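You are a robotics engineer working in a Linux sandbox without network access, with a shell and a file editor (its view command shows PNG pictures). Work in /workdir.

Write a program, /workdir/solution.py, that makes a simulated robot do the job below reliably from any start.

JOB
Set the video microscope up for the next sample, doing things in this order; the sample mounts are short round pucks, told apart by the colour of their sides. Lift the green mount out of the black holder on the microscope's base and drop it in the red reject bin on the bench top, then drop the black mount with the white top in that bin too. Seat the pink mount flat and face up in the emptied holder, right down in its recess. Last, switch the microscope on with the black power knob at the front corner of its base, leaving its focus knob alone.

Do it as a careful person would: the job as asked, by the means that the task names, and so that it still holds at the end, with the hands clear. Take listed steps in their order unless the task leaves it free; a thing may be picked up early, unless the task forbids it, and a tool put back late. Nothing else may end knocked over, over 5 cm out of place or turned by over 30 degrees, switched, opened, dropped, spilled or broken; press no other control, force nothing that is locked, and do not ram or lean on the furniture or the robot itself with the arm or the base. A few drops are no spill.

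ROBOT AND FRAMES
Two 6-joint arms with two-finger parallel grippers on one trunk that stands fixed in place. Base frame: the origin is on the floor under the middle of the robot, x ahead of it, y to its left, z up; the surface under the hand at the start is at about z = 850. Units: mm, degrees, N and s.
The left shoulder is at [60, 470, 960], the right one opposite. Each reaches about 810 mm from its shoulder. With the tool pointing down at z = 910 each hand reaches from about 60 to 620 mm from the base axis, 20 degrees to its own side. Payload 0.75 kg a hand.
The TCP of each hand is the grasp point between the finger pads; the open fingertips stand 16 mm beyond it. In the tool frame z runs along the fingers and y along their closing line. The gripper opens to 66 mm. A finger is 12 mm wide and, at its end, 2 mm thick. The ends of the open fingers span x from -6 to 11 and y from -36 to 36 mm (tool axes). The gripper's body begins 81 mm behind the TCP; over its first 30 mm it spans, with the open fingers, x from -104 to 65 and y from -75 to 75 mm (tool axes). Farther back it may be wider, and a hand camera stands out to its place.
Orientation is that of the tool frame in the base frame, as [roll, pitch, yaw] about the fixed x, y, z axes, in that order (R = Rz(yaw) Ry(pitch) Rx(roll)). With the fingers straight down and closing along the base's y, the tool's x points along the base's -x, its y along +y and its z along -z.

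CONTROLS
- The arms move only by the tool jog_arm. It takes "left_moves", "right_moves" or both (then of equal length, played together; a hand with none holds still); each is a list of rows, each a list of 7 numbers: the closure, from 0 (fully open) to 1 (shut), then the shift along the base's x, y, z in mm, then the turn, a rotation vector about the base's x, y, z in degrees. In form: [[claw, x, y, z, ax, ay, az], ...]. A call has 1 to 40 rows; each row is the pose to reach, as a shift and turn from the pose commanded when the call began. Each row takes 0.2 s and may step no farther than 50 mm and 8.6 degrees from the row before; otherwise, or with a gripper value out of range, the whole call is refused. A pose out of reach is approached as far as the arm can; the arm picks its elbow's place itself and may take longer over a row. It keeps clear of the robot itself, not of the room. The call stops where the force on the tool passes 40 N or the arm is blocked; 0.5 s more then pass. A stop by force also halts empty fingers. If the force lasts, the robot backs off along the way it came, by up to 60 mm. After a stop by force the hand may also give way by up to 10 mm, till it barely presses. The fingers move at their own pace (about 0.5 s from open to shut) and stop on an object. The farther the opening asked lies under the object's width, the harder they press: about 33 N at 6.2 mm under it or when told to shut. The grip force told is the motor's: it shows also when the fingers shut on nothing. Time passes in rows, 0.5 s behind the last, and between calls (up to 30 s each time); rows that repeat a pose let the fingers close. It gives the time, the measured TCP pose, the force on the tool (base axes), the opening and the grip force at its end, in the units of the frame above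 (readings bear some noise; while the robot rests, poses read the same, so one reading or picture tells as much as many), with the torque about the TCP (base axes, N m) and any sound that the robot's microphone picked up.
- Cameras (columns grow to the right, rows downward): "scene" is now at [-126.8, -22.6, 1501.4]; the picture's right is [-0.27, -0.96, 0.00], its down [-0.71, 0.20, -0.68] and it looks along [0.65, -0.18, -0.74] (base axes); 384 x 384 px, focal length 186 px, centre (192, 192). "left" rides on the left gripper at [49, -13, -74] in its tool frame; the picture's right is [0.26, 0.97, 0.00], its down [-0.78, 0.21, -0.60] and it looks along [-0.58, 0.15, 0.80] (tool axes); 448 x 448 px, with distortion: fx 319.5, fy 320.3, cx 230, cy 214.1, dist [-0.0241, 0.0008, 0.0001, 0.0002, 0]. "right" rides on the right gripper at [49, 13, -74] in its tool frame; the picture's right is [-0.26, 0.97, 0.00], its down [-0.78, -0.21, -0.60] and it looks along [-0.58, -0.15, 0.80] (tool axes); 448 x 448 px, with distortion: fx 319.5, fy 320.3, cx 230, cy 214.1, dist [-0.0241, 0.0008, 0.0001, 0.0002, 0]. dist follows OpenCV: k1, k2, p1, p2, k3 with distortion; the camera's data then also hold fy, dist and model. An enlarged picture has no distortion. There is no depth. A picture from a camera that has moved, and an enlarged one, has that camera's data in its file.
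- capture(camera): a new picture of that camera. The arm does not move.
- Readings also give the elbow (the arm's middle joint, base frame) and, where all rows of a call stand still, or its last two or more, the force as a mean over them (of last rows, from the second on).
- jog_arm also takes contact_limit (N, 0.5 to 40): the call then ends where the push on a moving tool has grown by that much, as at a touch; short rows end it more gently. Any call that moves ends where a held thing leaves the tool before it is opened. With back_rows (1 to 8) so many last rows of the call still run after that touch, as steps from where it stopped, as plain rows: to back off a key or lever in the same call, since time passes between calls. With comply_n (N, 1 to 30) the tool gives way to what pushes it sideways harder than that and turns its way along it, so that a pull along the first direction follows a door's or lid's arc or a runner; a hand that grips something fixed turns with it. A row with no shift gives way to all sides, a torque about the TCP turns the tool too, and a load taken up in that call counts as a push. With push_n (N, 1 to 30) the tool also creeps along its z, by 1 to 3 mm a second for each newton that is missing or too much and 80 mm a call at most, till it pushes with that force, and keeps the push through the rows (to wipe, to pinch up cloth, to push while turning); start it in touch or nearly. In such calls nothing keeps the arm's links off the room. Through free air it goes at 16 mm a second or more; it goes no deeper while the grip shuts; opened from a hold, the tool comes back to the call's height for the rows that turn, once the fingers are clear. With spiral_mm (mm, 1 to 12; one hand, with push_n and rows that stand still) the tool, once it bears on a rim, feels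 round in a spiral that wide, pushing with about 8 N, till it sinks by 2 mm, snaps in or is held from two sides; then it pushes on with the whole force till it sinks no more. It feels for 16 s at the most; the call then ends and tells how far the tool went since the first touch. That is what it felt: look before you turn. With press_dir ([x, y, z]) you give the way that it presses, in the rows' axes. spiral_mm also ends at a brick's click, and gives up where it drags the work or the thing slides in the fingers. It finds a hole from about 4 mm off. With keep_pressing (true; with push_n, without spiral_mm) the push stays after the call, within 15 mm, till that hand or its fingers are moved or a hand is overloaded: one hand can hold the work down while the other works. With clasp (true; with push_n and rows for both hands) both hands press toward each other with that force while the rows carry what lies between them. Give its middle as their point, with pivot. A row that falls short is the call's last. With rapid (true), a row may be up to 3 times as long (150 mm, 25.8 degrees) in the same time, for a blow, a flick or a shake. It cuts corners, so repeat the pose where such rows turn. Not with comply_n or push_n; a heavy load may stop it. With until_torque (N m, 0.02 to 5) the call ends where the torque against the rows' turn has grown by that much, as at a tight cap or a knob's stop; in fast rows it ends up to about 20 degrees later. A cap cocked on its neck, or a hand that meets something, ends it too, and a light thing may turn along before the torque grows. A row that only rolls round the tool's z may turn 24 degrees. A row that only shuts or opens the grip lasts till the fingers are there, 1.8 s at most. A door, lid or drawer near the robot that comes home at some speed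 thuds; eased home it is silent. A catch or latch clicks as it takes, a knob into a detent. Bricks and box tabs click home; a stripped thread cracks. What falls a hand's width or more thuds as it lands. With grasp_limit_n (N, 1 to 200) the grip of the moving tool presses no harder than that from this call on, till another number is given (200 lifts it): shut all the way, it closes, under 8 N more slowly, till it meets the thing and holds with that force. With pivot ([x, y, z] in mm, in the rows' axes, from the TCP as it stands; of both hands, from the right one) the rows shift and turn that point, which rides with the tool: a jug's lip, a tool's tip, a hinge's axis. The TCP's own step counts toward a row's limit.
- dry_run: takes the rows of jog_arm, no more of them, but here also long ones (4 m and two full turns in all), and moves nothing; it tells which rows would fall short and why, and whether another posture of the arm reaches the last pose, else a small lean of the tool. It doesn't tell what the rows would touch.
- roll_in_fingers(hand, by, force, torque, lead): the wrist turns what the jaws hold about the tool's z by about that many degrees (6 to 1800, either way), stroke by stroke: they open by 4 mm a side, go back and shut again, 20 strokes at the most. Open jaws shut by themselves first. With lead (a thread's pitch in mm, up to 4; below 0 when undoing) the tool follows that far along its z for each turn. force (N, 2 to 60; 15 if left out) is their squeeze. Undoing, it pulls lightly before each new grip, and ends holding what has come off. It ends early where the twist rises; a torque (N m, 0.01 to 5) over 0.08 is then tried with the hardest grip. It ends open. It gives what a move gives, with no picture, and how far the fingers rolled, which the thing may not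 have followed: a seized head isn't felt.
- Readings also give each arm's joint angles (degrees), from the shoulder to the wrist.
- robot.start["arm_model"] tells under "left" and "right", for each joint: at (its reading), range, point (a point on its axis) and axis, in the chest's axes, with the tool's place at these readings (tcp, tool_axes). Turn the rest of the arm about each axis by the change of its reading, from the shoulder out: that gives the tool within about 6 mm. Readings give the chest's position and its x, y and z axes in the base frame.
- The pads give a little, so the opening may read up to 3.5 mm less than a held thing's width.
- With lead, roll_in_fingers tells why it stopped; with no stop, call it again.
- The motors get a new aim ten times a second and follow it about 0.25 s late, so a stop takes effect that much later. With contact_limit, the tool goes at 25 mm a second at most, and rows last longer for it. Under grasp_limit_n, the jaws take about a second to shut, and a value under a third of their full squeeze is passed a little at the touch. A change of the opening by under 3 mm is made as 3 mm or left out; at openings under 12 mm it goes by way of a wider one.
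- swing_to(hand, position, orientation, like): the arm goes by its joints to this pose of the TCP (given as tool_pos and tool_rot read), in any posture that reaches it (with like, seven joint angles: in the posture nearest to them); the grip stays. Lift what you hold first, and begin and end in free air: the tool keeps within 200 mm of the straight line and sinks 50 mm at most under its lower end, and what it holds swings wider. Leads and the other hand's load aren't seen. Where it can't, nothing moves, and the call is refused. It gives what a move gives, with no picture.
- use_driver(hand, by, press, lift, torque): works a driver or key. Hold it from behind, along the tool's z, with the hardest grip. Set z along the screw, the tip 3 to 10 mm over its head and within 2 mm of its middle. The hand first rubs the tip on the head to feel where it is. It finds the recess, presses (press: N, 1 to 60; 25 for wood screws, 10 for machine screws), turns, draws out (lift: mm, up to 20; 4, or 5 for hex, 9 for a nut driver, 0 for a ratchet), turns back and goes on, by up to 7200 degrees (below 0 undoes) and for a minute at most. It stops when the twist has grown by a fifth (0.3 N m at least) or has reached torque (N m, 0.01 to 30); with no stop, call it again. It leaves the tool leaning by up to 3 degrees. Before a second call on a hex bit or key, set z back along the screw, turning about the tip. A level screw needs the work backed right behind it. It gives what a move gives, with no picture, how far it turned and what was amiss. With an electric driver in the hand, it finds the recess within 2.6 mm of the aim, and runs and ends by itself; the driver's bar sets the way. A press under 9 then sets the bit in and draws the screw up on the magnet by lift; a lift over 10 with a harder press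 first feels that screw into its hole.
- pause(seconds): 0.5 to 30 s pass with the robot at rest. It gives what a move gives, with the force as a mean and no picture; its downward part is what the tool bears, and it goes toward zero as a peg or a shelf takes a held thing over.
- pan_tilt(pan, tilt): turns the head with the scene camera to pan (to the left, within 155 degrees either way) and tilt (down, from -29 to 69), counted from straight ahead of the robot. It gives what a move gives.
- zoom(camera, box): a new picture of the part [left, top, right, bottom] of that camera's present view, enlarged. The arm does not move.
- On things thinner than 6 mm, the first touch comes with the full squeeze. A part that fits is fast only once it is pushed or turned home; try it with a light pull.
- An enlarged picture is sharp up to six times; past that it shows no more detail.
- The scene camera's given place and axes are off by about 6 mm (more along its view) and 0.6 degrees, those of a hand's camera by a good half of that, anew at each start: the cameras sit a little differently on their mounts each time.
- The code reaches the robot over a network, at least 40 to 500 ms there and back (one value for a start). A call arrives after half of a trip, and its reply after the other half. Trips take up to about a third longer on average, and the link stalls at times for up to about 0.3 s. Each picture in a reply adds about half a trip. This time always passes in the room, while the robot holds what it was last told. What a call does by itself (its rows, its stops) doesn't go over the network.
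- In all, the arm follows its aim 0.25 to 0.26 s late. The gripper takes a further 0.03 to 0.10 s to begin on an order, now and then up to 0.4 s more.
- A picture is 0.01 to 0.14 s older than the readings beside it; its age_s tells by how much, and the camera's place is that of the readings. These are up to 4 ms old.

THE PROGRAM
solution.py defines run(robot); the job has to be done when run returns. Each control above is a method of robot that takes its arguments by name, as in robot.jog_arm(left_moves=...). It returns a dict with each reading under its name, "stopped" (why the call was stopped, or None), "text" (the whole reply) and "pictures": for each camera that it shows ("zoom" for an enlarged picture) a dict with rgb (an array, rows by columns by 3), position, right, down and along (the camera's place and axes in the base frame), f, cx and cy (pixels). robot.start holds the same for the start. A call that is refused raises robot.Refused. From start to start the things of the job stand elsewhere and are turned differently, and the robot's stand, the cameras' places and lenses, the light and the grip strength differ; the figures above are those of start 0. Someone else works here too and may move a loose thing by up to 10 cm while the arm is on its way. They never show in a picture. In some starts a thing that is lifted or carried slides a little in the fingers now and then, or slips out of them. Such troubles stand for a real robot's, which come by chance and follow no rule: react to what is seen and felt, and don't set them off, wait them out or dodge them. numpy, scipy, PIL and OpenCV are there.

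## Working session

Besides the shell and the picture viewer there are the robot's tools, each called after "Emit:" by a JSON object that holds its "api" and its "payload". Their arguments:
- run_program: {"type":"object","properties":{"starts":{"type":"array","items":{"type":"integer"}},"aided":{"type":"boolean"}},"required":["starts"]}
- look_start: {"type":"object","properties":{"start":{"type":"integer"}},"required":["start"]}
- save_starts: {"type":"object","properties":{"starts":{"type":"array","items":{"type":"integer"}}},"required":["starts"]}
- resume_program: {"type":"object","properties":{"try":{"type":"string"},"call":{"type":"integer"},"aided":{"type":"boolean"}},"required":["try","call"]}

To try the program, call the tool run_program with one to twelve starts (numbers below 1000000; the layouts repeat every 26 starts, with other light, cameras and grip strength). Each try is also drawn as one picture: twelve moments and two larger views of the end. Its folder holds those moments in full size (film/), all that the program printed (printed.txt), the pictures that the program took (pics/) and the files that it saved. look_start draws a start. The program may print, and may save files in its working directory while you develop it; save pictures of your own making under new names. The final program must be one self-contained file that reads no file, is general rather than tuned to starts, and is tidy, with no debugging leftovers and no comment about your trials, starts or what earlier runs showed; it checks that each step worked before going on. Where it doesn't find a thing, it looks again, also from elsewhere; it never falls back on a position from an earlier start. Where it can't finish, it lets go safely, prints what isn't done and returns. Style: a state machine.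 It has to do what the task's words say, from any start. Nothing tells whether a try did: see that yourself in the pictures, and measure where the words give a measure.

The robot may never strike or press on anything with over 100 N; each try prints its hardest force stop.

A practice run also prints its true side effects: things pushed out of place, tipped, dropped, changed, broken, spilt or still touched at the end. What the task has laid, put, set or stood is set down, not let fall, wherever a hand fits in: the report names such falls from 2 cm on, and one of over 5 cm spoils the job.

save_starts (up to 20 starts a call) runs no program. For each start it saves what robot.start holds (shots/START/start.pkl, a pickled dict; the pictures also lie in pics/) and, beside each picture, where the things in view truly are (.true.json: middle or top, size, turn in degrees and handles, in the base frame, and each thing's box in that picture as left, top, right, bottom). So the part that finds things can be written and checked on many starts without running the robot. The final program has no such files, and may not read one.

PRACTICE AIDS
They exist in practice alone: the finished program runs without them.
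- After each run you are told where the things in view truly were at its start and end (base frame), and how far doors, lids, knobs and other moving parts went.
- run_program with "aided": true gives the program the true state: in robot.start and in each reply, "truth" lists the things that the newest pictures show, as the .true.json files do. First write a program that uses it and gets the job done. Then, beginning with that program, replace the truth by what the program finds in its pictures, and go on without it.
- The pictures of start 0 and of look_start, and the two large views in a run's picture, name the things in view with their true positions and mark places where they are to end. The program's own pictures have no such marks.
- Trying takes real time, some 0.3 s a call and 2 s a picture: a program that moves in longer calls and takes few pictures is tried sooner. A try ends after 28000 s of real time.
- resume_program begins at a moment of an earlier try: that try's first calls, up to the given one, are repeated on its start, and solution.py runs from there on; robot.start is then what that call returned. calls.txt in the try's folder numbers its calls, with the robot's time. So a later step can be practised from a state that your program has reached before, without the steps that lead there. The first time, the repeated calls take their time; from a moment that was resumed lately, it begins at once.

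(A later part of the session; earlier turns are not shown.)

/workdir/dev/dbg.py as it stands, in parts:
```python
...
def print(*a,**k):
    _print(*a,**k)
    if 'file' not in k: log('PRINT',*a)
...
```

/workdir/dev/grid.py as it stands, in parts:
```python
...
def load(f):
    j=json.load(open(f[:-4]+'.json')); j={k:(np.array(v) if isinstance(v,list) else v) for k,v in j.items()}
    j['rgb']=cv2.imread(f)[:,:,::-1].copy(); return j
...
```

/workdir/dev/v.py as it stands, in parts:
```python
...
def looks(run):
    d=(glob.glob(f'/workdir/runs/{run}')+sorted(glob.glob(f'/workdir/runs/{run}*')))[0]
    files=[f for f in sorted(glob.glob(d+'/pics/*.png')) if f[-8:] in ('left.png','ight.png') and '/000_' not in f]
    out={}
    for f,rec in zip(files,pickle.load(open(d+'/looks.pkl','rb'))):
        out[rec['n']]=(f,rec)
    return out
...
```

```bash
cd /workdir/dev; cat src/60_plan.py; cat dbg.py; cat build.sh
```

```text
# ------------------------------------------------------------------------------------------
# Planning: tool poses that the arms reach well, and ways to them that touch nothing
# ------------------------------------------------------------------------------------------

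GRIP_POINT = np.array([2.5, 0.0, 6.0])      # where a mount's axis lies between the pads (tool frame)
WIDE, HOLDING = 58.0, 37.0                  # openings of the fingers
HOVER, LIFT = 90.0, 14.0                    # how far from a grip the hand waits, and first lifts
SLANT = 60                                  # the tool's tilt with which the hand fits under the lens
TIPPING = (-40, -30, 50, SLANT)             # tilts of grips from which a mount can be given a quarter turn
UNDER_LENS = 110.0                          # how far from the holder the lens is still in the way
MOST_STRETCH, FULL_STRETCH = 582.0, 600.0    # from shoulder to wrist: as a rule, and in need
LEAST_GAP, TRAVEL_GAP = 5.0, 24.0
OVER_BIN = BIN_HEIGHT + 55                  # how high the middle of a mount is carried over the bin
KNOB_OPENING, KNOB_OVERTURN = 30.0, 6.0
EASY_SOLIDS = ("base", "holder")            # like the bench top, these may be passed more closely


def tool_axes(azimuth, tilt, side=0.0):
    """The tool leaning by tilt from straight down, its fingers pointing toward azimuth; side leans it
    along the fingers' closing line."""
    return rot_z(azimuth) @ turn((side, 0, 0)) @ rot_y(180 - tilt)


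def backed(at, distance):
    return shifted(at, -distance * at[:3, 2])


def lifted(at, height):
    return shifted(at, height * UP)


def grip_pose(mount, azimuth, tilt, side=0.0):
    if mount.lying:
        point = mount.place + 4 * mount.axis
    else:
        point = mount.place + (2.5 + 4 * abs(tilt) / SLANT + abs(side) / 4) * UP
    axes = tool_axes(azimuth, tilt, side)
    return pose(point - axes @ GRIP_POINT, axes)


def put_pose(held, foot, azimuth, face):
    """The tool pose that brings the held mount down to foot, its face turned to face."""
    axis = held.axis
    closing = np.array([0.0, 1.0, 0.0]) - axis[1] * axis
    closing /= norm(closing)
    across = rot_z(azimuth)[:, 1]
    axes = np.column_stack([face, across, np.cross(face, across)]) @ np.array([axis, closing, np.cross(axis, closing)])
    return pose(foot + held.posed(pose(axes=axes) @ held.at).depth * UP - axes @ held.place, axes)



class Option:
    """One way to do something with an arm: what it costs, the tool's pose, and how that was made."""

    reach = MOST_STRETCH

    def __init__(self, arm, at, cost=0.0, **details):
        self.arm, self.at, self.cost = arm, at, cost
        self.__dict__.update(details)

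    def followed_by(self, other, **details):
        return Option(**{**vars(self), **details, "cost": self.cost + other.cost})


def cheapest(options):
    return min(filter(None, options), key=lambda option: option.cost, default=None)


class Planner:
    def __init__(self, bench, arms):
        self.bench, self.arms = bench, arms
        self.hand_shapes = {}

    # Room and reach

    def gap(self, arm, joints, opening, held=None, but=None):
        """How near the arm comes to anything, up to 40 mm."""
        key = arm.side, round(opening / 4)
        if key not in self.hand_shapes:
            self.hand_shapes[key] = hand_points(4 * key[1], arm.camera)
        at = arm.true_pose(joints)
        elbow, wrist, _ = arm.links(joints + arm.error[:6])
        forearm = np.linspace(elbow, wrist, 9)[:, None] + 32 * np.vstack([np.eye(3), -np.eye(3)])
        points = [apply(at, self.hand_shapes[key]), forearm.reshape(-1, 3)]
        if held:
            points.append(apply(at, held.corners[::3]))
        points = np.vstack(points)
        least = min(40.0, points[:, 2].min() - BENCH_Z + 4)
        for body in filter(None, self.bench.bodies(but) + [self.bench.neighbours]):
            local = body.local(points)
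            low, high = local.min(axis=0), local.max(axis=0)
            for solid in body.solids:
                if max((solid.low - high).max(), (low - solid.high).max()) < least:
                    near = local[np.all((local > solid.low - 40) & (local < solid.high + 40), axis=1)]
                    if len(near):
                        least = min(least, solid.distance(near).min() + 4 * (solid.name in EASY_SOLIDS))
        return least

    def strain(self, arm, at, reach=MOST_STRETCH):
        """How awkward a pose is for the arm; None if it is too much so."""
        joints = arm.joints_for(at)
        stretch = np.inf if joints is None else arm.stretch(arm.forward(joints))
        if stretch > reach or joints[4] < 20:
            return None
        return (max(stretch - 520, 0) ** 2 / 900 + max(260 - stretch, 0) / 20 + max(42 - joints[4], 0) ** 2 / 80
                + max(joints[4] - 105, 0) / 5 + (joints[3] / 70) ** 2 + (joints[5] / 90) ** 2)

    def best(self, options, checks, but=None, least=LEAST_GAP):
        """The option with the least cost, counting strain and nearness at all its checks, each a
        (pose, opening, held mount or None); None if there is no fit one."""
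        ranked = []
        for option in options:
            strain = self.strain(option.arm, option.at, option.reach)
            if strain is not None:
                ranked.append((option.cost + strain, option))
        chosen, chosen_cost = None, np.inf
        for bound, option in sorted(ranked, key=lambda pair: pair[0]):
            if bound >= chosen_cost:
                break
            worst_strain, gap = 0.0, np.inf
            for at, opening, held in checks(option):
                strain = self.strain(option.arm, at, option.reach)
                if strain is not None:
                    gap = min(gap, self.gap(option.arm, option.arm.joints_for(at), opening, held, but))
                if strain is None or gap < least:
                    break
                worst_strain = max(worst_strain, strain)
            else:
                cost = option.cost + worst_strain + max(16 - gap, 0) ** 2 / 16
                if cost < chosen_cost:
                    chosen, chosen_cost = option, cost
        if chosen:
            chosen.cost = chosen_cost
        return chosen

    def way_out(self, at):
        """The poses by which a mount leaves its place: upward, or else out from under the lens."""
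        raised = lifted(at, LIFT)
        if norm(self.bench.scope.local(at[:3, 3])[:2]) < UNDER_LENS:
            return [raised, backed(raised, 35), backed(raised, HOVER)]
        return [raised, lifted(backed(raised, 10), 20)]

    def approach(self, option):
        """The checks for taking or leaving a mount."""
        return ([(backed(option.at, distance), option.opening, None) for distance in (0, 25, 55, HOVER)]
                + [(at, HOLDING, None) for at in self.way_out(option.at)])

    # Choices

    def viewpoint(self, arm, point, tilt, distance):
        """A pose well clear of everything from which the hand camera sees the point."""
        options = []
        for aside, short in product(range(-36, 37, 12), range(0, 400, 40)):
            azimuth = bearing(point - arm.shoulder) + aside
            axes = tool_axes(azimuth, tilt)
            place = point - short * rot_z(azimuth)[:, 0] - axes @ (-0.3 * distance, 0, distance)
            options.append(Option(arm, pose(place, axes), short / 40 + (aside / 40) ** 2))
        return self.best(options, lambda option: [(option.at, arm.opening, arm.held)], least=38)

    def bin_viewpoint(self, arm, points):
        """A pose from which the hand camera sees most of those points in the bin."""
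        bin_, options = self.bench.bin, []
        radial = bearing(bin_.place - arm.shoulder)
        forward, across, _ = rot_z(radial).T
        for aside, lean, short, height in product(range(-90, 91, 45), range(-30, 46, 15),
                                                  range(0, 181, 60), (210, 270, 330)):
            axes = turn(-lean * across) @ tool_axes(radial + aside, 0)
            at = pose(bin_.place - short * forward + height * UP - axes @ arm.camera[:3, 3], axes)
            if self.strain(arm, at) is not None:
                seen = arm.posed_view(arm.first_view, at).visible(points, [bin_], 3.0)
                options.append(Option(arm, at, 40 * np.mean(~seen)))
        return self.best(options, lambda option: [(option.at, arm.opening, None)], least=38)

    def best_grip(self, arm, mount, manners, reach=MOST_STRETCH):
        """The best of these manners of gripping the mount, each an (azimuth, tilt, side, opening)."""
        options = [Option(arm, grip_pose(mount, azimuth, tilt, side),
                          abs(tilt - 15) / 40 + abs(side) / 2 + (WIDE - opening) / 5,
                          azimuth=azimuth, tilt=tilt, side=side, opening=opening, reach=reach, axis=mount.axis)
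                   for azimuth, tilt, side, opening in manners]
        return self.best(options, self.approach, self.bench.mounts.get(mount.colour))

    def grips(self, arm, mount, tilts):
        """The best grip with one of those tilts; for a lying mount, the best from each end."""
        if mount.lying:
            choices = [[bearing(mount.axis)], [bearing(mount.axis) + 180]]
        else:
            wide = np.arange(60, 121, 15)
            choices = [bearing(mount.place - arm.shoulder) + np.r_[np.arange(-48, 49, 8), wide, -wide]]
        found = [self.best_grip(arm, mount, product(azimuths, tilts, (0,), (WIDE, 48))) for azimuths in choices]
        return list(filter(None, found))

    def cramped_grip(self, arm, mount):
        """A grip for a mount that is hemmed in or far off: from any side, leaning, with the arm stretched."""
        azimuths = bearing(mount.axis) + np.array([0, 180]) if mount.lying else np.arange(0, 360, 7.5)
        manners = product(azimuths, (-30, -15, -5, 0, 5, 15, 30, 45, SLANT), (0, -9, 9, -14, 14, -18, 18), (52,))
        return self.best_grip(arm, mount, manners, FULL_STRETCH)

    def regrip(self, grip, mount):
        """The same grip for the mount as it is now seen, or else one close to it; None if it lies otherwise."""
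        agreement = grip.axis @ mount.axis
        if (abs(agreement) if mount.colour in TWO_TONED else agreement) < 0.8:
            return None
        azimuth = grip.azimuth + mount.lying * ((bearing(mount.axis) - grip.azimuth + 90) % 180 - 90)
        close = product(azimuth + np.array([0] if mount.lying else [0, -6, 6]), grip.tilt + np.array([0, -3, 3]),
                        {grip.side, 1.15 * grip.side}, (grip.opening,))
        return (self.best_grip(grip.arm, mount, [(azimuth, grip.tilt, grip.side, grip.opening)], grip.reach)
                or self.best_grip(grip.arm, mount, close, grip.reach))

    def put(self, arm, held, foot, face=UP, azimuths=None):
        """How to set the held mount down with its face turned about that way; with None, anyhow on its side."""
        if azimuths is None:
            wide = np.arange(60, 166, 15)
            azimuths = bearing(foot - arm.shoulder) + np.r_[np.arange(-48, 49, 6), wide, -wide]
        options = []
        for azimuth, lean, opening in product(azimuths, (0, -4, 4, -8, 8), (WIDE, 48)):
            forward, across, _ = rot_z(azimuth).T
            ways = [forward, -forward] if face is None else [w for w in (UP, -UP, forward, -forward) if w @ face > 0.9]
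            options += [Option(arm, put_pose(held, foot, azimuth, turn(lean * across) @ way),
                               (WIDE - opening) / 5 + abs(lean), azimuth=azimuth, opening=opening) for way in ways]
        return self.best(options, self.approach, self.bench.mounts.get(held.colour))

    def drop(self, arm, held):
        """Where to let go in or over the bin."""
        options = []
        radial = bearing(self.bench.bin.place - arm.shoulder)
        axes = [tool_axes(radial + azimuth, tilt) for azimuth, tilt in
                [*product(range(-90, 91, 30), (0,)), *product((-40, -20, 0, 20, 40), (20, 40, 55, 70))]]
        for x, y, height in product((-60, -35, -10, 15, 40), (-26, 0, 26), (62, 90, 115, 140)):
            place = apply(self.bench.bin.at, (x, y, height))
            cost = height / 30 + ((x + 10) / 50) ** 2 + (y / 24) ** 2
            cost += sum(max(48 - norm(other[:2] - (x, y)), 0) / 8 for other in self.bench.pile)
            poses = [pose(place - turned @ held.place, turned) for turned in axes]
            options += [Option(arm, at, cost, height=height) for at in poses if arm.stretch(at) < MOST_STRETCH + 20]

        def checks(option):
            heights = np.linspace(0, OVER_BIN - option.height, 3)
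            return [(lifted(option.at, height), 50, held) for height in heights]

        return self.best(options, checks, self.bench.mounts.get(held.colour), least=11)

    def level_like(self, arm, at):
        """A pose that has the held mount where that pose has it, but as level as it is now."""
        place, options = apply(at, arm.held.place), []
        for aside in range(-90, 91, 15):
            axes = rot_z(aside) @ arm.at[:3, :3]
            level = pose(place - axes @ arm.held.place, axes)
            options.append(Option(arm, level, norm(step_between(level, at)[3:]) / 20))
        return self.best(options, lambda option: [(option.at, arm.opening, arm.held)], least=TRAVEL_GAP)

    def knob_turn(self, arm):
        """The tool's poses from gripping the power knob's bar to past its on mark."""
        knob, scope = self.bench.knob, self.bench.scope
        start, end = wrapped(knob.yaw - scope.yaw), KNOB_ON - KNOB_OVERTURN
        angles = np.linspace(start, end, 13)
        point, radial = knob.place + (BAR_TOP - 4.5) * UP, bearing(knob.place - arm.shoulder)
        options = []
        for lean, toward, along, flip in product((0, 10, 18, 26, 34), (-24, -12, 0, 12, 24), (1.0, 0.5, 0.0), (0, 180)):
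            poses, sideways = [], 0.0
            for angle in angles:
                direction = radial + toward + along * (angle - (KNOB_OFF + KNOB_ON) / 2)
                leaning = turn(-lean * rot_z(direction)[:, 1])
                fingers = leaning @ -UP
                closing = rot_z(scope.yaw + angle + flip)[:, 1]
                closing = closing - UP * (closing @ fingers) / fingers[2]
                closing /= norm(closing)
                axes = np.column_stack([np.cross(closing, fingers), closing, fingers])
                poses.append(pose(point - axes @ (3.0, 0, 10.0), axes))
                sideways = max(sideways, abs(closing[2]))
            path = [arm.joints_for(at) for at in poses]
            if is_smooth(path):
                options.append(Option(arm, poses[0], lean / 30 + 10 * sideways + (1 - along), poses=poses))

        def checks(option):
            return ([(at, KNOB_OPENING, None) for at in option.poses[::3]]
                    + [(lifted(option.poses[k], height), KNOB_OPENING, None) for k in (0, -1) for height in (25, 50)])

        return self.best(options, checks, knob)

    # Routes: which arm takes a mount how, and whether it has to be set down on the way

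    def direct(self, mount, goal):
        """The best grip from which an arm can bring the mount to its goal, or None."""
        if goal == "holder" and mount.axis[2] < 0.9:
            return None
        routes = []
        for arm in self.arms:
            for grip in self.grips(arm, mount, (SLANT,) if goal == "holder" else self.tilts_for(mount)):
                held = mount.posed(inverse(grip.at) @ mount.at)
                if onward := self.seat(arm, held) if goal == "holder" else self.drop(arm, held):
                    routes.append(grip.followed_by(onward, goal=goal))
        return cheapest(routes)

    def seat(self, arm, held, azimuths=None):
        return self.put(arm, held, self.bench.spot(0, 0, RECESS_FLOOR), azimuths=azimuths)

    def tilts_for(self, mount):
        if self.bench.in_holder(mount.place):
            return (SLANT - 5, SLANT, SLANT + 5)
        return (-15, 0, 15, 30, 45, SLANT) if mount.lying else (0, 15, 30, 45, SLANT)

    def move(self, mount, tilts, spots, faces, onward=None):
        """The best grip from which the mount can be set down at one of the spots with one of the faces.
        onward, if given, has to find a way on from there."""
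        grips = [grip for arm, tilt in product(self.arms, tilts) for grip in self.grips(arm, mount, (tilt,))]
        if not grips and tilts is not TIPPING:
            grips = [grip for arm in self.arms if (grip := self.cramped_grip(arm, mount))]
        routes = []
        for spot, face in product(spots, faces):
            ways = []
            for grip in grips:
                held = mount.posed(inverse(grip.at) @ mount.at)
                if put := self.put(grip.arm, held, spot, face):
                    there = self.bench.rested(held.posed(put.at @ held.at))
                    ways.append(grip.followed_by(put, goal="bench", spot=spot, face=face, there=there))
            if (way := cheapest(ways)) and not onward:
                routes.append(way)
            elif way and (further := onward(way.there)):
                routes.append(way.followed_by(further))
            if len(routes) >= 4:
                break
        return cheapest(routes)

    def relay(self, mount, goal, spots):
        """A route that sets the mount down at one of the spots, from where it can be taken on. A mount for
        the holder is turned toward face up on the way: from face down onto its side, then round until its
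        face is toward the robot, and then upright."""
        finish = partial(self.direct, goal=goal)
        as_it_is, tilts = [None if mount.lying else np.sign(mount.axis[2]) * UP], self.tilts_for(mount)
        if goal != "holder" or mount.axis[2] > 0.9:
            return self.move(mount, tilts, spots, as_it_is, finish)

        def stand_up(there):
            return self.move(there, TIPPING, [there.place - there.depth * UP], [UP], finish)

        toward_robot = [rot_z(angle)[:, 0] for angle in (180, 135, -135)]
        if mount.lying:
            return (self.move(mount, TIPPING, spots, [UP], finish)
                    or self.move(mount, tilts, spots, toward_robot, stand_up))
        return self.move(mount, TIPPING, spots, [None]) or self.move(mount, tilts, spots, as_it_is)

    # Ways

    def way(self, arm, goal):
        """Legs of joint angles from where the arm is to the goal, as low as is safe; None if none."""
        start, end = arm.at, arm.joints_for(goal)
        if end is None:
            return None
        gap = partial(self.gap, arm, opening=arm.opening, held=arm.held)
        ends = [(start[:3, 3], gap(arm.joints)), (goal[:3, 3], gap(end))]

        def leg(a, b, straight):
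            if straight:
                path = arm.line(a, b)
            else:
                first, last = arm.joints if a is start else arm.joints_for(a), arm.joints_for(b)
                if first is None or last is None:
                    return None
                path = list(np.linspace(first, last, int(np.abs(last - first).max() / 1.5) + 2)[1:])
            for joints in path or []:
                place = arm.true_pose(joints)[:3, 3]
                needed = min(TRAVEL_GAP, *(there - 1.5 + 0.2 * norm(place - point) for point, there in ends))
                if gap(joints) < needed or (straight and joints[4] < 18):
                    return None
            return path

        def legs(*poses):
            found = []
            for a, b in zip(poses, poses[1:]):
                if norm(step_between(a, b)) > 0.5:
                    found.append(leg(a, b, True) or leg(a, b, False))
                    if found[-1] is None:
                        return None
            return found

        def raised(at, z, drawn):
            inward = -drawn * rot_z(bearing(at[:3, 3] - arm.shoulder))[:, 0]
            return shifted(at, inward + UP * max(z - at[2, 3], 0))

        if (found := legs(start, goal)) is not None:
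            return found
        lowest = min(start[2, 3], goal[2, 3])
        detours = list(product((25, 50, 80, 120, 170, 230), (0, 50, 110)))
        if arm.held:        # it stays over the bench where it can
            detours.sort(key=lambda detour: detour[1])
        for rise, drawn in detours:
            if found := legs(start, raised(start, lowest + rise, drawn), raised(goal, lowest + rise, drawn), goal):
                return found
        return None

# ---- development wrapper (not part of the final program) ----
import pickle, time, traceback
np.set_printoptions(precision=1, suppress=True, linewidth=220)
LOG=open('log.txt','w'); NOW={'t':0,'n':0,'pic':None,'truth':None,'t0':time.time()}; REC=[]
def log(*a): print('%5.0f'%NOW['t'],*a,file=LOG,flush=True)
_print=print
class Spy:
    def __init__(s,r): s._r=r; s.start=r.start; s.Refused=r.Refused
    def __getattr__(s,n):
        f=getattr(s._r,n)
        def g(**k):
            NOW['n']+=1
            r=f(**k); NOW['t']=r.get('t',NOW['t']); NOW['r']=r if 't' in r else NOW.get('r')
            if r.get('truth'): NOW['truth']=r['truth']
            if r.get('stopped'): log('  STOP',n,r['stopped'])
            snd=[l for l in r.get('text','').split('\n') if 'sound' in l.lower() or 'heard' in l.lower()]
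            if snd: log('  SOUND',snd)
            return r
        return g
def wrap(cls,name,after,before=None):
    f=getattr(cls,name)
    def g(self,*a,**k):
        pre=before(self,*a,**k) if before else None
        r=f(self,*a,**k); after(self,r,pre,*a,**k); return r
    setattr(cls,name,g)
def ax(at): return 'az%.0f t%.0f'%(bearing(np.cross(at[:3,1],UP)),angle_between(at[:3,2],-UP))
def md(m): return 'None' if m is None else '%s %s z%.3f'%(m.colour,m.place,m.axis[2])
for st in State:
    if st is not State.END:
        wrap(Job,st.name.lower(),lambda s,r,p:None,lambda s,st=st:(log('==',st.name,'call',NOW['n'],'step',s.step,'real %.0f'%(time.time()-NOW['t0'])),SNAP(s,st)))
def SNAP(job,st):
    if st in (State.PICK,): log('   route',job.route.arm.side,job.route.goal,'c%.1f'%job.route.cost,ax(job.route.at),job.route.opening,job.route.at[:3,3])
    keep=lambda o:{k:v for k,v in o.__dict__.items() if k not in ('robot','arms','bench','planner','overview','route','hand_shapes','first_view')}
    try:
        route=job.route and {k:(v.side if k=='arm' else v) for k,v in job.route.__dict__.items()}
        flat=lambda b:b and (getattr(b,'colour',None),b.at)
        B=job.bench
        SNAPS.append(dict(state=st.name,call=NOW['n'],job=keep(job),route=route,arms=[{**keep(a),'held':flat(a.held)} for a in job.arms],
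            bench=dict(scope=flat(B.scope),knob=flat(B.knob),bin=flat(B.bin),mounts={c:flat(m) for c,m in B.mounts.items()},fix=B.scene_fix)))
        pickle.dump(SNAPS,open('snaps.pkl','wb'))
    except Exception as e: log('snap',e)
SNAPS=[]
def after_follow(s,r,pre,path,*a,**k):
    e=step_between(s.true_pose(path[-1]),s.at); R=NOW['r']
    log('  mv',s.side[0],'%.0fmm'%norm(pre[:3,3]-s.at[:3,3]),'->',s.at[:3,3],ax(s.at),'err',e[:3],'dq',np.round(s.joints-path[-1],2).tolist(),'F',np.round(R[s.side+'_contact_force']).astype(int).tolist(),'w%.1f'%s.opening)
wrap(Arm,'follow',after_follow,lambda s,*a,**k:s.at)
wrap(Arm,'set_opening',lambda s,r,p,o:log('  open',s.side[0],o,'->',s.opening))
def after_look(s,v,pre,arm):
    log('  look#%d'%NOW['n'],arm.side[0],'anch',v.anchored,'corr',step_between(pre,arm.at),('held %.2f %s tilt %.1f'%(v.held_score,arm.held.place,angle_between((arm.at@arm.held.at)[:3,2],UP))+' at %s'%s.scope.local((arm.at@arm.held.at)[:3,3])) if arm.held else '')
    REC.append(dict(n=NOW['n'],at=v.at,camera=arm.camera,opening=arm.opening,held=arm.held and (arm.held.colour,arm.held.at),scope=s.scope.at,knob=s.knob.at,bin=s.bin and s.bin.at,mounts={c:m.at for c,m in s.mounts.items()},truth=NOW['truth'],joints=arm.joints,side=arm.side))
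    pickle.dump(REC,open('looks.pkl','wb'))
wrap(Bench,'look',after_look,lambda s,arm:arm.at)
wrap(Bench,'notice_mount',lambda s,r,p,v,c:log('   mount#%d'%NOW['n'],c,md(r)))
wrap(Bench,'notice_bin',lambda s,r,p,v:r and log('   bin#%d'%NOW['n'],s.bin.place,'%.0f'%s.bin.yaw))
wrap(Bench,'notice_knob',lambda s,r,p,v:log('   knob#%d'%NOW['n'],r))
wrap(Bench,'scan',lambda s,r,p,c:log('   scan scope',s.scope.place,[md(m) for m in s.mounts.values()]))
wrap(Bench,'notice_in_bin',lambda s,r,p,v,c:log('   inbin#%d'%NOW['n'],r))
wrap(Bench,'is_seated',lambda s,r,p,v,c:log('   seated#%d'%NOW['n'],r))
def print(*a,**k):
    _print(*a,**k)
    if 'file' not in k: log('PRINT',*a)
def run(robot):
    global MOST_TROUBLES
    MOST_TROUBLES=5
    job=Job(Spy(robot))
    try: job.run()
    except Exception:
        log(traceback.format_exc()); _print(traceback.format_exc()[-900:])
    log('end calls',NOW['n'],'real %.0f'%(time.time()-NOW['t0']),[a.slack.round(2).tolist() for a in job.arms])
#!/bin/bash
cd /workdir/dev
python3 - "$@" <<'P'
import glob,sys
parts=[open(f).read().strip('\n') for f in sorted(glob.glob('src/[0-9]*.py'))]
text=parts[0]+'\n\n'+'\n\n\n'.join(parts[1:])+'\n'
for a in sys.argv[1:]: text+='\n\n'+open(a+'.py').read()
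open('/workdir/solution.py','w').write(text)
compile(text,'solution.py','exec')
P
```

```bash
cd /workdir/runs; ls 021_start78; cat /workdir/dev/inj2.py; grep -v "  mv \|  open " 021_start78/log.txt | sed 's/dq \[[^]]*\]//' | cut -c1-135 | sed -n '40,140p'
```

```text
calls.txt
film
film.png
log.txt
looks.pkl
pics
printed.txt
snaps.pkl
solution.py
# ---- makes the program turn the pink mount face down first (development only) ----
FLIP={'on':True}
_spec=Bench.notice_specimen
def notice_specimen(view,mount,others):
    r=_spec(view,mount,others)
    if FLIP['on'] and r is not None: mount.at=mount.at@pose(axes=rot_y(180))
    return r
Bench.notice_specimen=staticmethod(notice_specimen)
_sd=Job.set_down
def set_down(self):
    up=self.colour=='pink' and self.route.goal=='bench' and self.route.face is not None and self.route.face[2]>.5
    r=_sd(self)
    if up and FLIP['on']:
        FLIP['on']=False; log('INJECT now truly face down'); self.bench.mounts.pop('pink',None); self.plans=0
        return State.LOOK
    return r
Job.set_down=set_down
  135 == PICK call 69 step 1 real 214
  135    route right bin c4.8 az59 t15 58.0 [309.5 -53.1 872.9]
  145   look#73 r anch True corr [-0.1  1.9  1.3  0.3 -0.3  0.4] 
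  145    mount#74 blue blue [373.9 153.5 862.8] z1.000
  145    mount#74 black black [307.2 -56.5 862.4] z1.000
  154   look#78 r anch False corr [-0.2 -0.5 -0.9 -0.   0.   0. ] 
  154    mount#78 black black [307.3 -57.1 861.8] z1.000
  160   look#83 r anch False corr [ 0.  -0.3 -0.7  0.  -0.  -0. ] 
  160    mount#83 black black [308.2 -56.8 861.2] z1.000
  166 == CARRY call 86 step 1 real 269
  168   look#88 r anch False corr [ 0.4 -0.   0.3  0.1 -0.1 -0. ] held 0.77 [ 2.9 -0.1  9.7] tilt 0.2 at [-280.7  -47.2   53.1]
  168 == DROP call 88 step 1 real 274
  178   look#92 r anch False corr [ 0.2 -0.1 -0.5  0.  -0.1 -0. ] held 0.71 [ 3.1 -0.1  9. ] tilt 15.2 at [-182.1 -327.1  150.3]
  178    bin#93 [ 410.6 -329.4  850. ] 86
  186 == CHECK_BIN call 96 step 1 real 308
  191   look#99 r anch True corr [-1.3  0.1 -0.9  0.2 -0.  -0.3] 
  191    inbin#99 True
  191 == LOOK call 99 step 2 real 317
  196    bin#101 [ 410.4 -329.1  850. ] 86
  196    mount#102 pink pink [ 361.3 -179.7  863. ] z-1.000
  196 == PLAN call 102 step 2 real 326
  196 == PICK call 103 step 2 real 331
  196    route right bench c6.1 az-46 t50 58.0 [ 359.2 -177.6  874.6]
  196 snap Can't pickle <class '<run_path>.Mount'>: import of module '<run_path>' failed
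  210   look#107 r anch False corr [ 0.7  0.3  0.5  0.1 -0.   0.2] 
  210    mount#108 pink pink [ 359.3 -181.1  862.1] z-1.000
  218   look#112 r anch False corr [ 0.3  0.1 -0.1  0.   0.   0. ] 
  218    mount#112 pink pink [ 360.7 -182.6  861.9] z-1.000
  222   look#115 r anch False corr [ 0.  -0.3 -0.4 -0.1  0.  -0.1] 
  222    mount#115 pink pink [ 360.8 -182.8  861.8] z-1.000
  229 == CARRY call 118 step 2 real 380
  229 snap Can't pickle <class '<run_path>.Mount'>: import of module '<run_path>' failed
  230   look#120 r anch False corr [ 0.   0.4  0.4  0.1 -0.   0.1] held 0.95 [5.8 0.  8.4] tilt 179.7 at [-233.8 -164.4   52.7]
  230 == SET_DOWN call 120 step 2 real 385
  230 snap Can't pickle <class '<run_path>.Mount'>: import of module '<run_path>' failed
  244   look#125 r anch False corr [ 0.1  0.4 -0.1  0.1 -0.   0.1] held 0.91 [ 5.6 -0.1  9.1] tilt 90.0 at [-254.   -96.5   60.1]
  248   look#128 r anch False corr [ 0.1 -0.2 -0.4 -0.1  0.  -0.1] held 0.90 [ 5.5 -0.1  9.4] tilt 89.8 at [-249.9 -100.4   33.4]
  252   look#131 r anch False corr [ 0.  -0.2 -0.4 -0.1  0.   0. ] held 0.91 [ 5.5 -0.3  9.4] tilt 90.0 at [-249.6 -100.2   17.2]
  258   look#135 r anch False corr [-0.2  0.4  0.7  0.1 -0.  -0. ] 
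  258    mount#135 pink pink [ 343.  -103.7  868.7] z0.000
  258 == PLAN call 135 step 2 real 443
  258 snap Can't pickle <class '<run_path>.Mount'>: import of module '<run_path>' failed
  258 PRINT PLAN: no arm finds room to take the pink mount
  258 == RECOVER call 136 step 2 real 445
  258 snap Can't pickle <class '<run_path>.Mount'>: import of module '<run_path>' failed
  266 == LOOK call 140 step 2 real 454
  266 snap Can't pickle <class '<run_path>.Mount'>: import of module '<run_path>' failed
  273    bin#142 [ 410.8 -329.5  850. ] 86
  273    mount#143 pink pink [ 345.  -102.   868.8] z0.000
  273 == PLAN call 143 step 2 real 467
  273 snap Can't pickle <class '<run_path>.Mount'>: import of module '<run_path>' failed
  273 == PICK call 144 step 2 real 473
  273    route right bench c23.4 az-38 t30 58.0 [ 352.2 -107.6  872.8]
  273 snap Can't pickle <class '<run_path>.Mount'>: import of module '<run_path>' failed
  287   look#148 r anch True corr [ 0.5  0.9 -0.4  0.1 -0.   0. ] 
  287    bin#149 [ 410.8 -329.5  850. ] 85
  287    mount#149 pink pink [ 346.7 -103.2  868.7] z0.000
  292   look#152 r anch False corr [-0.3 -0.2 -0.2 -0.1  0.   0. ] 
  292    mount#152 pink pink [ 346.4 -103.3  868.3] z-0.000
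  297   look#155 r anch False corr [-0.3 -0.1 -0.3 -0.1  0.   0. ] 
  297    mount#155 pink pink [ 345.9 -103.4  867.3] z-0.000
  303 == CARRY call 158 step 2 real 525
  303 snap Can't pickle <class '<run_path>.Mount'>: import of module '<run_path>' failed
  305   look#160 r anch False corr [ 0.1 -0.2  0.5  0.1 -0.1 -0.1] held 0.99 [ 6.1 -0.2  8.1] tilt 90.2 at [-239.4  -94.2   59.2]
  305 == SET_DOWN call 160 step 2 real 530
  305 snap Can't pickle <class '<run_path>.Mount'>: import of module '<run_path>' failed
  313   look#164 r anch True corr [ 0.3  1.4  0.8  0.2  0.1 -0. ] held 0.96 [ 6.1 -0.1  8. ] tilt 0.6 at [-210.3   79.9   53.2]
  317   look#167 r anch False corr [ 0.4  0.2 -0.4 -0.1 -0.2  0. ] held 0.89 [7.2 0.4 6.6] tilt 0.4 at [-200.7   80.1   26.5]
  322   look#170 r anch True corr [ 0.7  0.4 -1.  -0.1 -0.  -0.1] held 0.92 [ 6.2 -0.1  7.7] tilt 0.6 at [-197.6   79.9   10.6]
  328   look#174 r anch True corr [ 0.4  0.4  1.1  0.2 -0.2 -0. ] 
  328    mount#174 pink pink [385.3  67.1 862.4] z1.000
  328 INJECT now truly face down
  328 == LOOK call 174 step 2 real 583
  328 snap Can't pickle <class '<run_path>.Mount'>: import of module '<run_path>' failed
  335    bin#176 [ 410.3 -328.9  850. ] 86
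  335    bin#179 [ 410.1 -328.6  850. ] 86
  335    scan scope [587.9  -9.6 850. ] ['blue [373.9 153.5 862.8] z1.000', 'pink [390.3  67.3 863. ] z-1.000']
  335 == PLAN call 179 step 2 real 600
  335 snap Can't pickle <class '<run_path>.Mount'>: import of module '<run_path>' failed
  335 == PICK call 180 step 2 real 607
  335    route right bench c5.2 az18 t50 58.0 [387.5  66.4 874.6]
  335 snap Can't pickle <class '<run_path>.Mount'>: import of module '<run_path>' failed
  351   look#184 r anch True corr [ 0.2  0.6 -0.3  0.2 -0.1 -0. ] 
  351    mount#185 blue blue [374.5 155.8 862.3] z1.000
  351    mount#185 pink pink [388.5  67.6 862. ] z-1.000
  357   look#188 r anch True corr [ 0.8  0.3 -0.2 -0.1 -0.2 -0.1] 
  357    mount#188 pink pink [389.6  67.7 861.4] z-1.000
  362   look#191 r anch True corr [ 1.   0.5 -1.3 -0.1  0.2 -0.1] 
  362    mount#191 pink pink [390.7  67.8 859.9] z-1.000
  370 == CARRY call 195 step 2 real 665
  370 snap Can't pickle <class '<run_path>.Mount'>: import of module '<run_path>' failed
  371   look#197 r anch False corr [-0.7 -0.3  1.1  0.  -0.1  0.1] held 0.97 [ 6.3 -0.   9.7] tilt 179.3 at [-203.8   74.    47.9]
  371 == SET_DOWN call 197 step 2 real 669
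  371 snap Can't pickle <class '<run_path>.Mount'>: import of module '<run_path>' failed
  382   look#201 r anch False corr [-0.8 -1.   0.3 -0.2 -0.1 -0.1] held 0.87 [ 6.1 -0.1 10.1] tilt 90.8 at [-256.3  -95.4   65.4]
  386   look#204 r anch False corr [-0.1 -0.2 -0.4 -0.1  0.  -0.1] held 0.89 [ 6.  -0.1 10.3] tilt 89.8 at [-250.4 -101.1   33. ]
  390   look#207 r anch False corr [-0.1 -0.1 -0.4 -0.1  0.   0. ] held 0.89 [ 6.  -0.3 10.1] tilt 90.3 at [-250.1  -98.8   16.3]
  397   look#211 r anch False corr [-0.1  0.2  0.5  0.1 -0.1  0.1] 
  397    mount#211 pink pink [ 342.3 -101.2  868.7] z0.000
  397 == PLAN call 211 step 2 real 726
  397 snap Can't pickle <class '<run_path>.Mount'>: import of module '<run_path>' failed
```

```bash
cd /workdir/runs; python3 - <<'P'
import pickle
for s in (78,81,84,89):
    R=pickle.load(open(f'021_start{s}/looks.pkl','rb'))
    last=None
    for r in R:
        for t in (r['truth'] or []):
            n=str(t.get('name'))
            if 'pink' in n: last=t
    print(s,last)
P
```

```text
78 None
81 None
84 None
89 None
```

```bash
cd /workdir/runs; python3 - <<'P'
import pickle
for s in (78,81,84,89):
    R=pickle.load(open(f'021_start{s}/looks.pkl','rb'))
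    t=R[-1]['truth']
    print(s,type(t), str(t)[:600] if s==78 else '')
    out=[]
    for r in R:
        T=r['truth'] or []
        for t in (T.values() if isinstance(T,dict) else T):
            if 'pink' in str(t) or 'sample' in str(t.get('name','')): out.append((t.get('name'),t.get('tilt')))
    print(out[-6:])
P
```

```text
78 <class 'list'> [{'name': 'rough mount', 'centre': [457.0, -324.0, 866.0], 'size': [37.0, 37.0, 26.0], 'yaw': -87.0, 'tilt': 180, 'foot_top_z': [853.0, 879.0]}, {'name': 'rough mount', 'centre': [367.0, -363.0, 872.0], 'size': [37.0, 37.0, 26.0], 'yaw': 113.0, 'tilt': 90, 'foot_top_z': [852.0, 892.0]}, {'name': 'polished mount', 'centre': [589.0, -22.0, 904.0], 'size': [37.0, 37.0, 26.0], 'yaw': -164.0, 'tilt': 0, 'foot_top_z': [891.0, 917.0]}, {'name': 'video microscope stage', 'top': [590.0, -20.0, 891.0], 'size': [44.0, 44.0], 'yaw': -90.0}, {'name': 'video microscope power switch', 'centre': [490.0, 50.0,
[]
81 <class 'list'> 
[]
84 <class 'list'> 
[]
89 <class 'list'> 
[]
```

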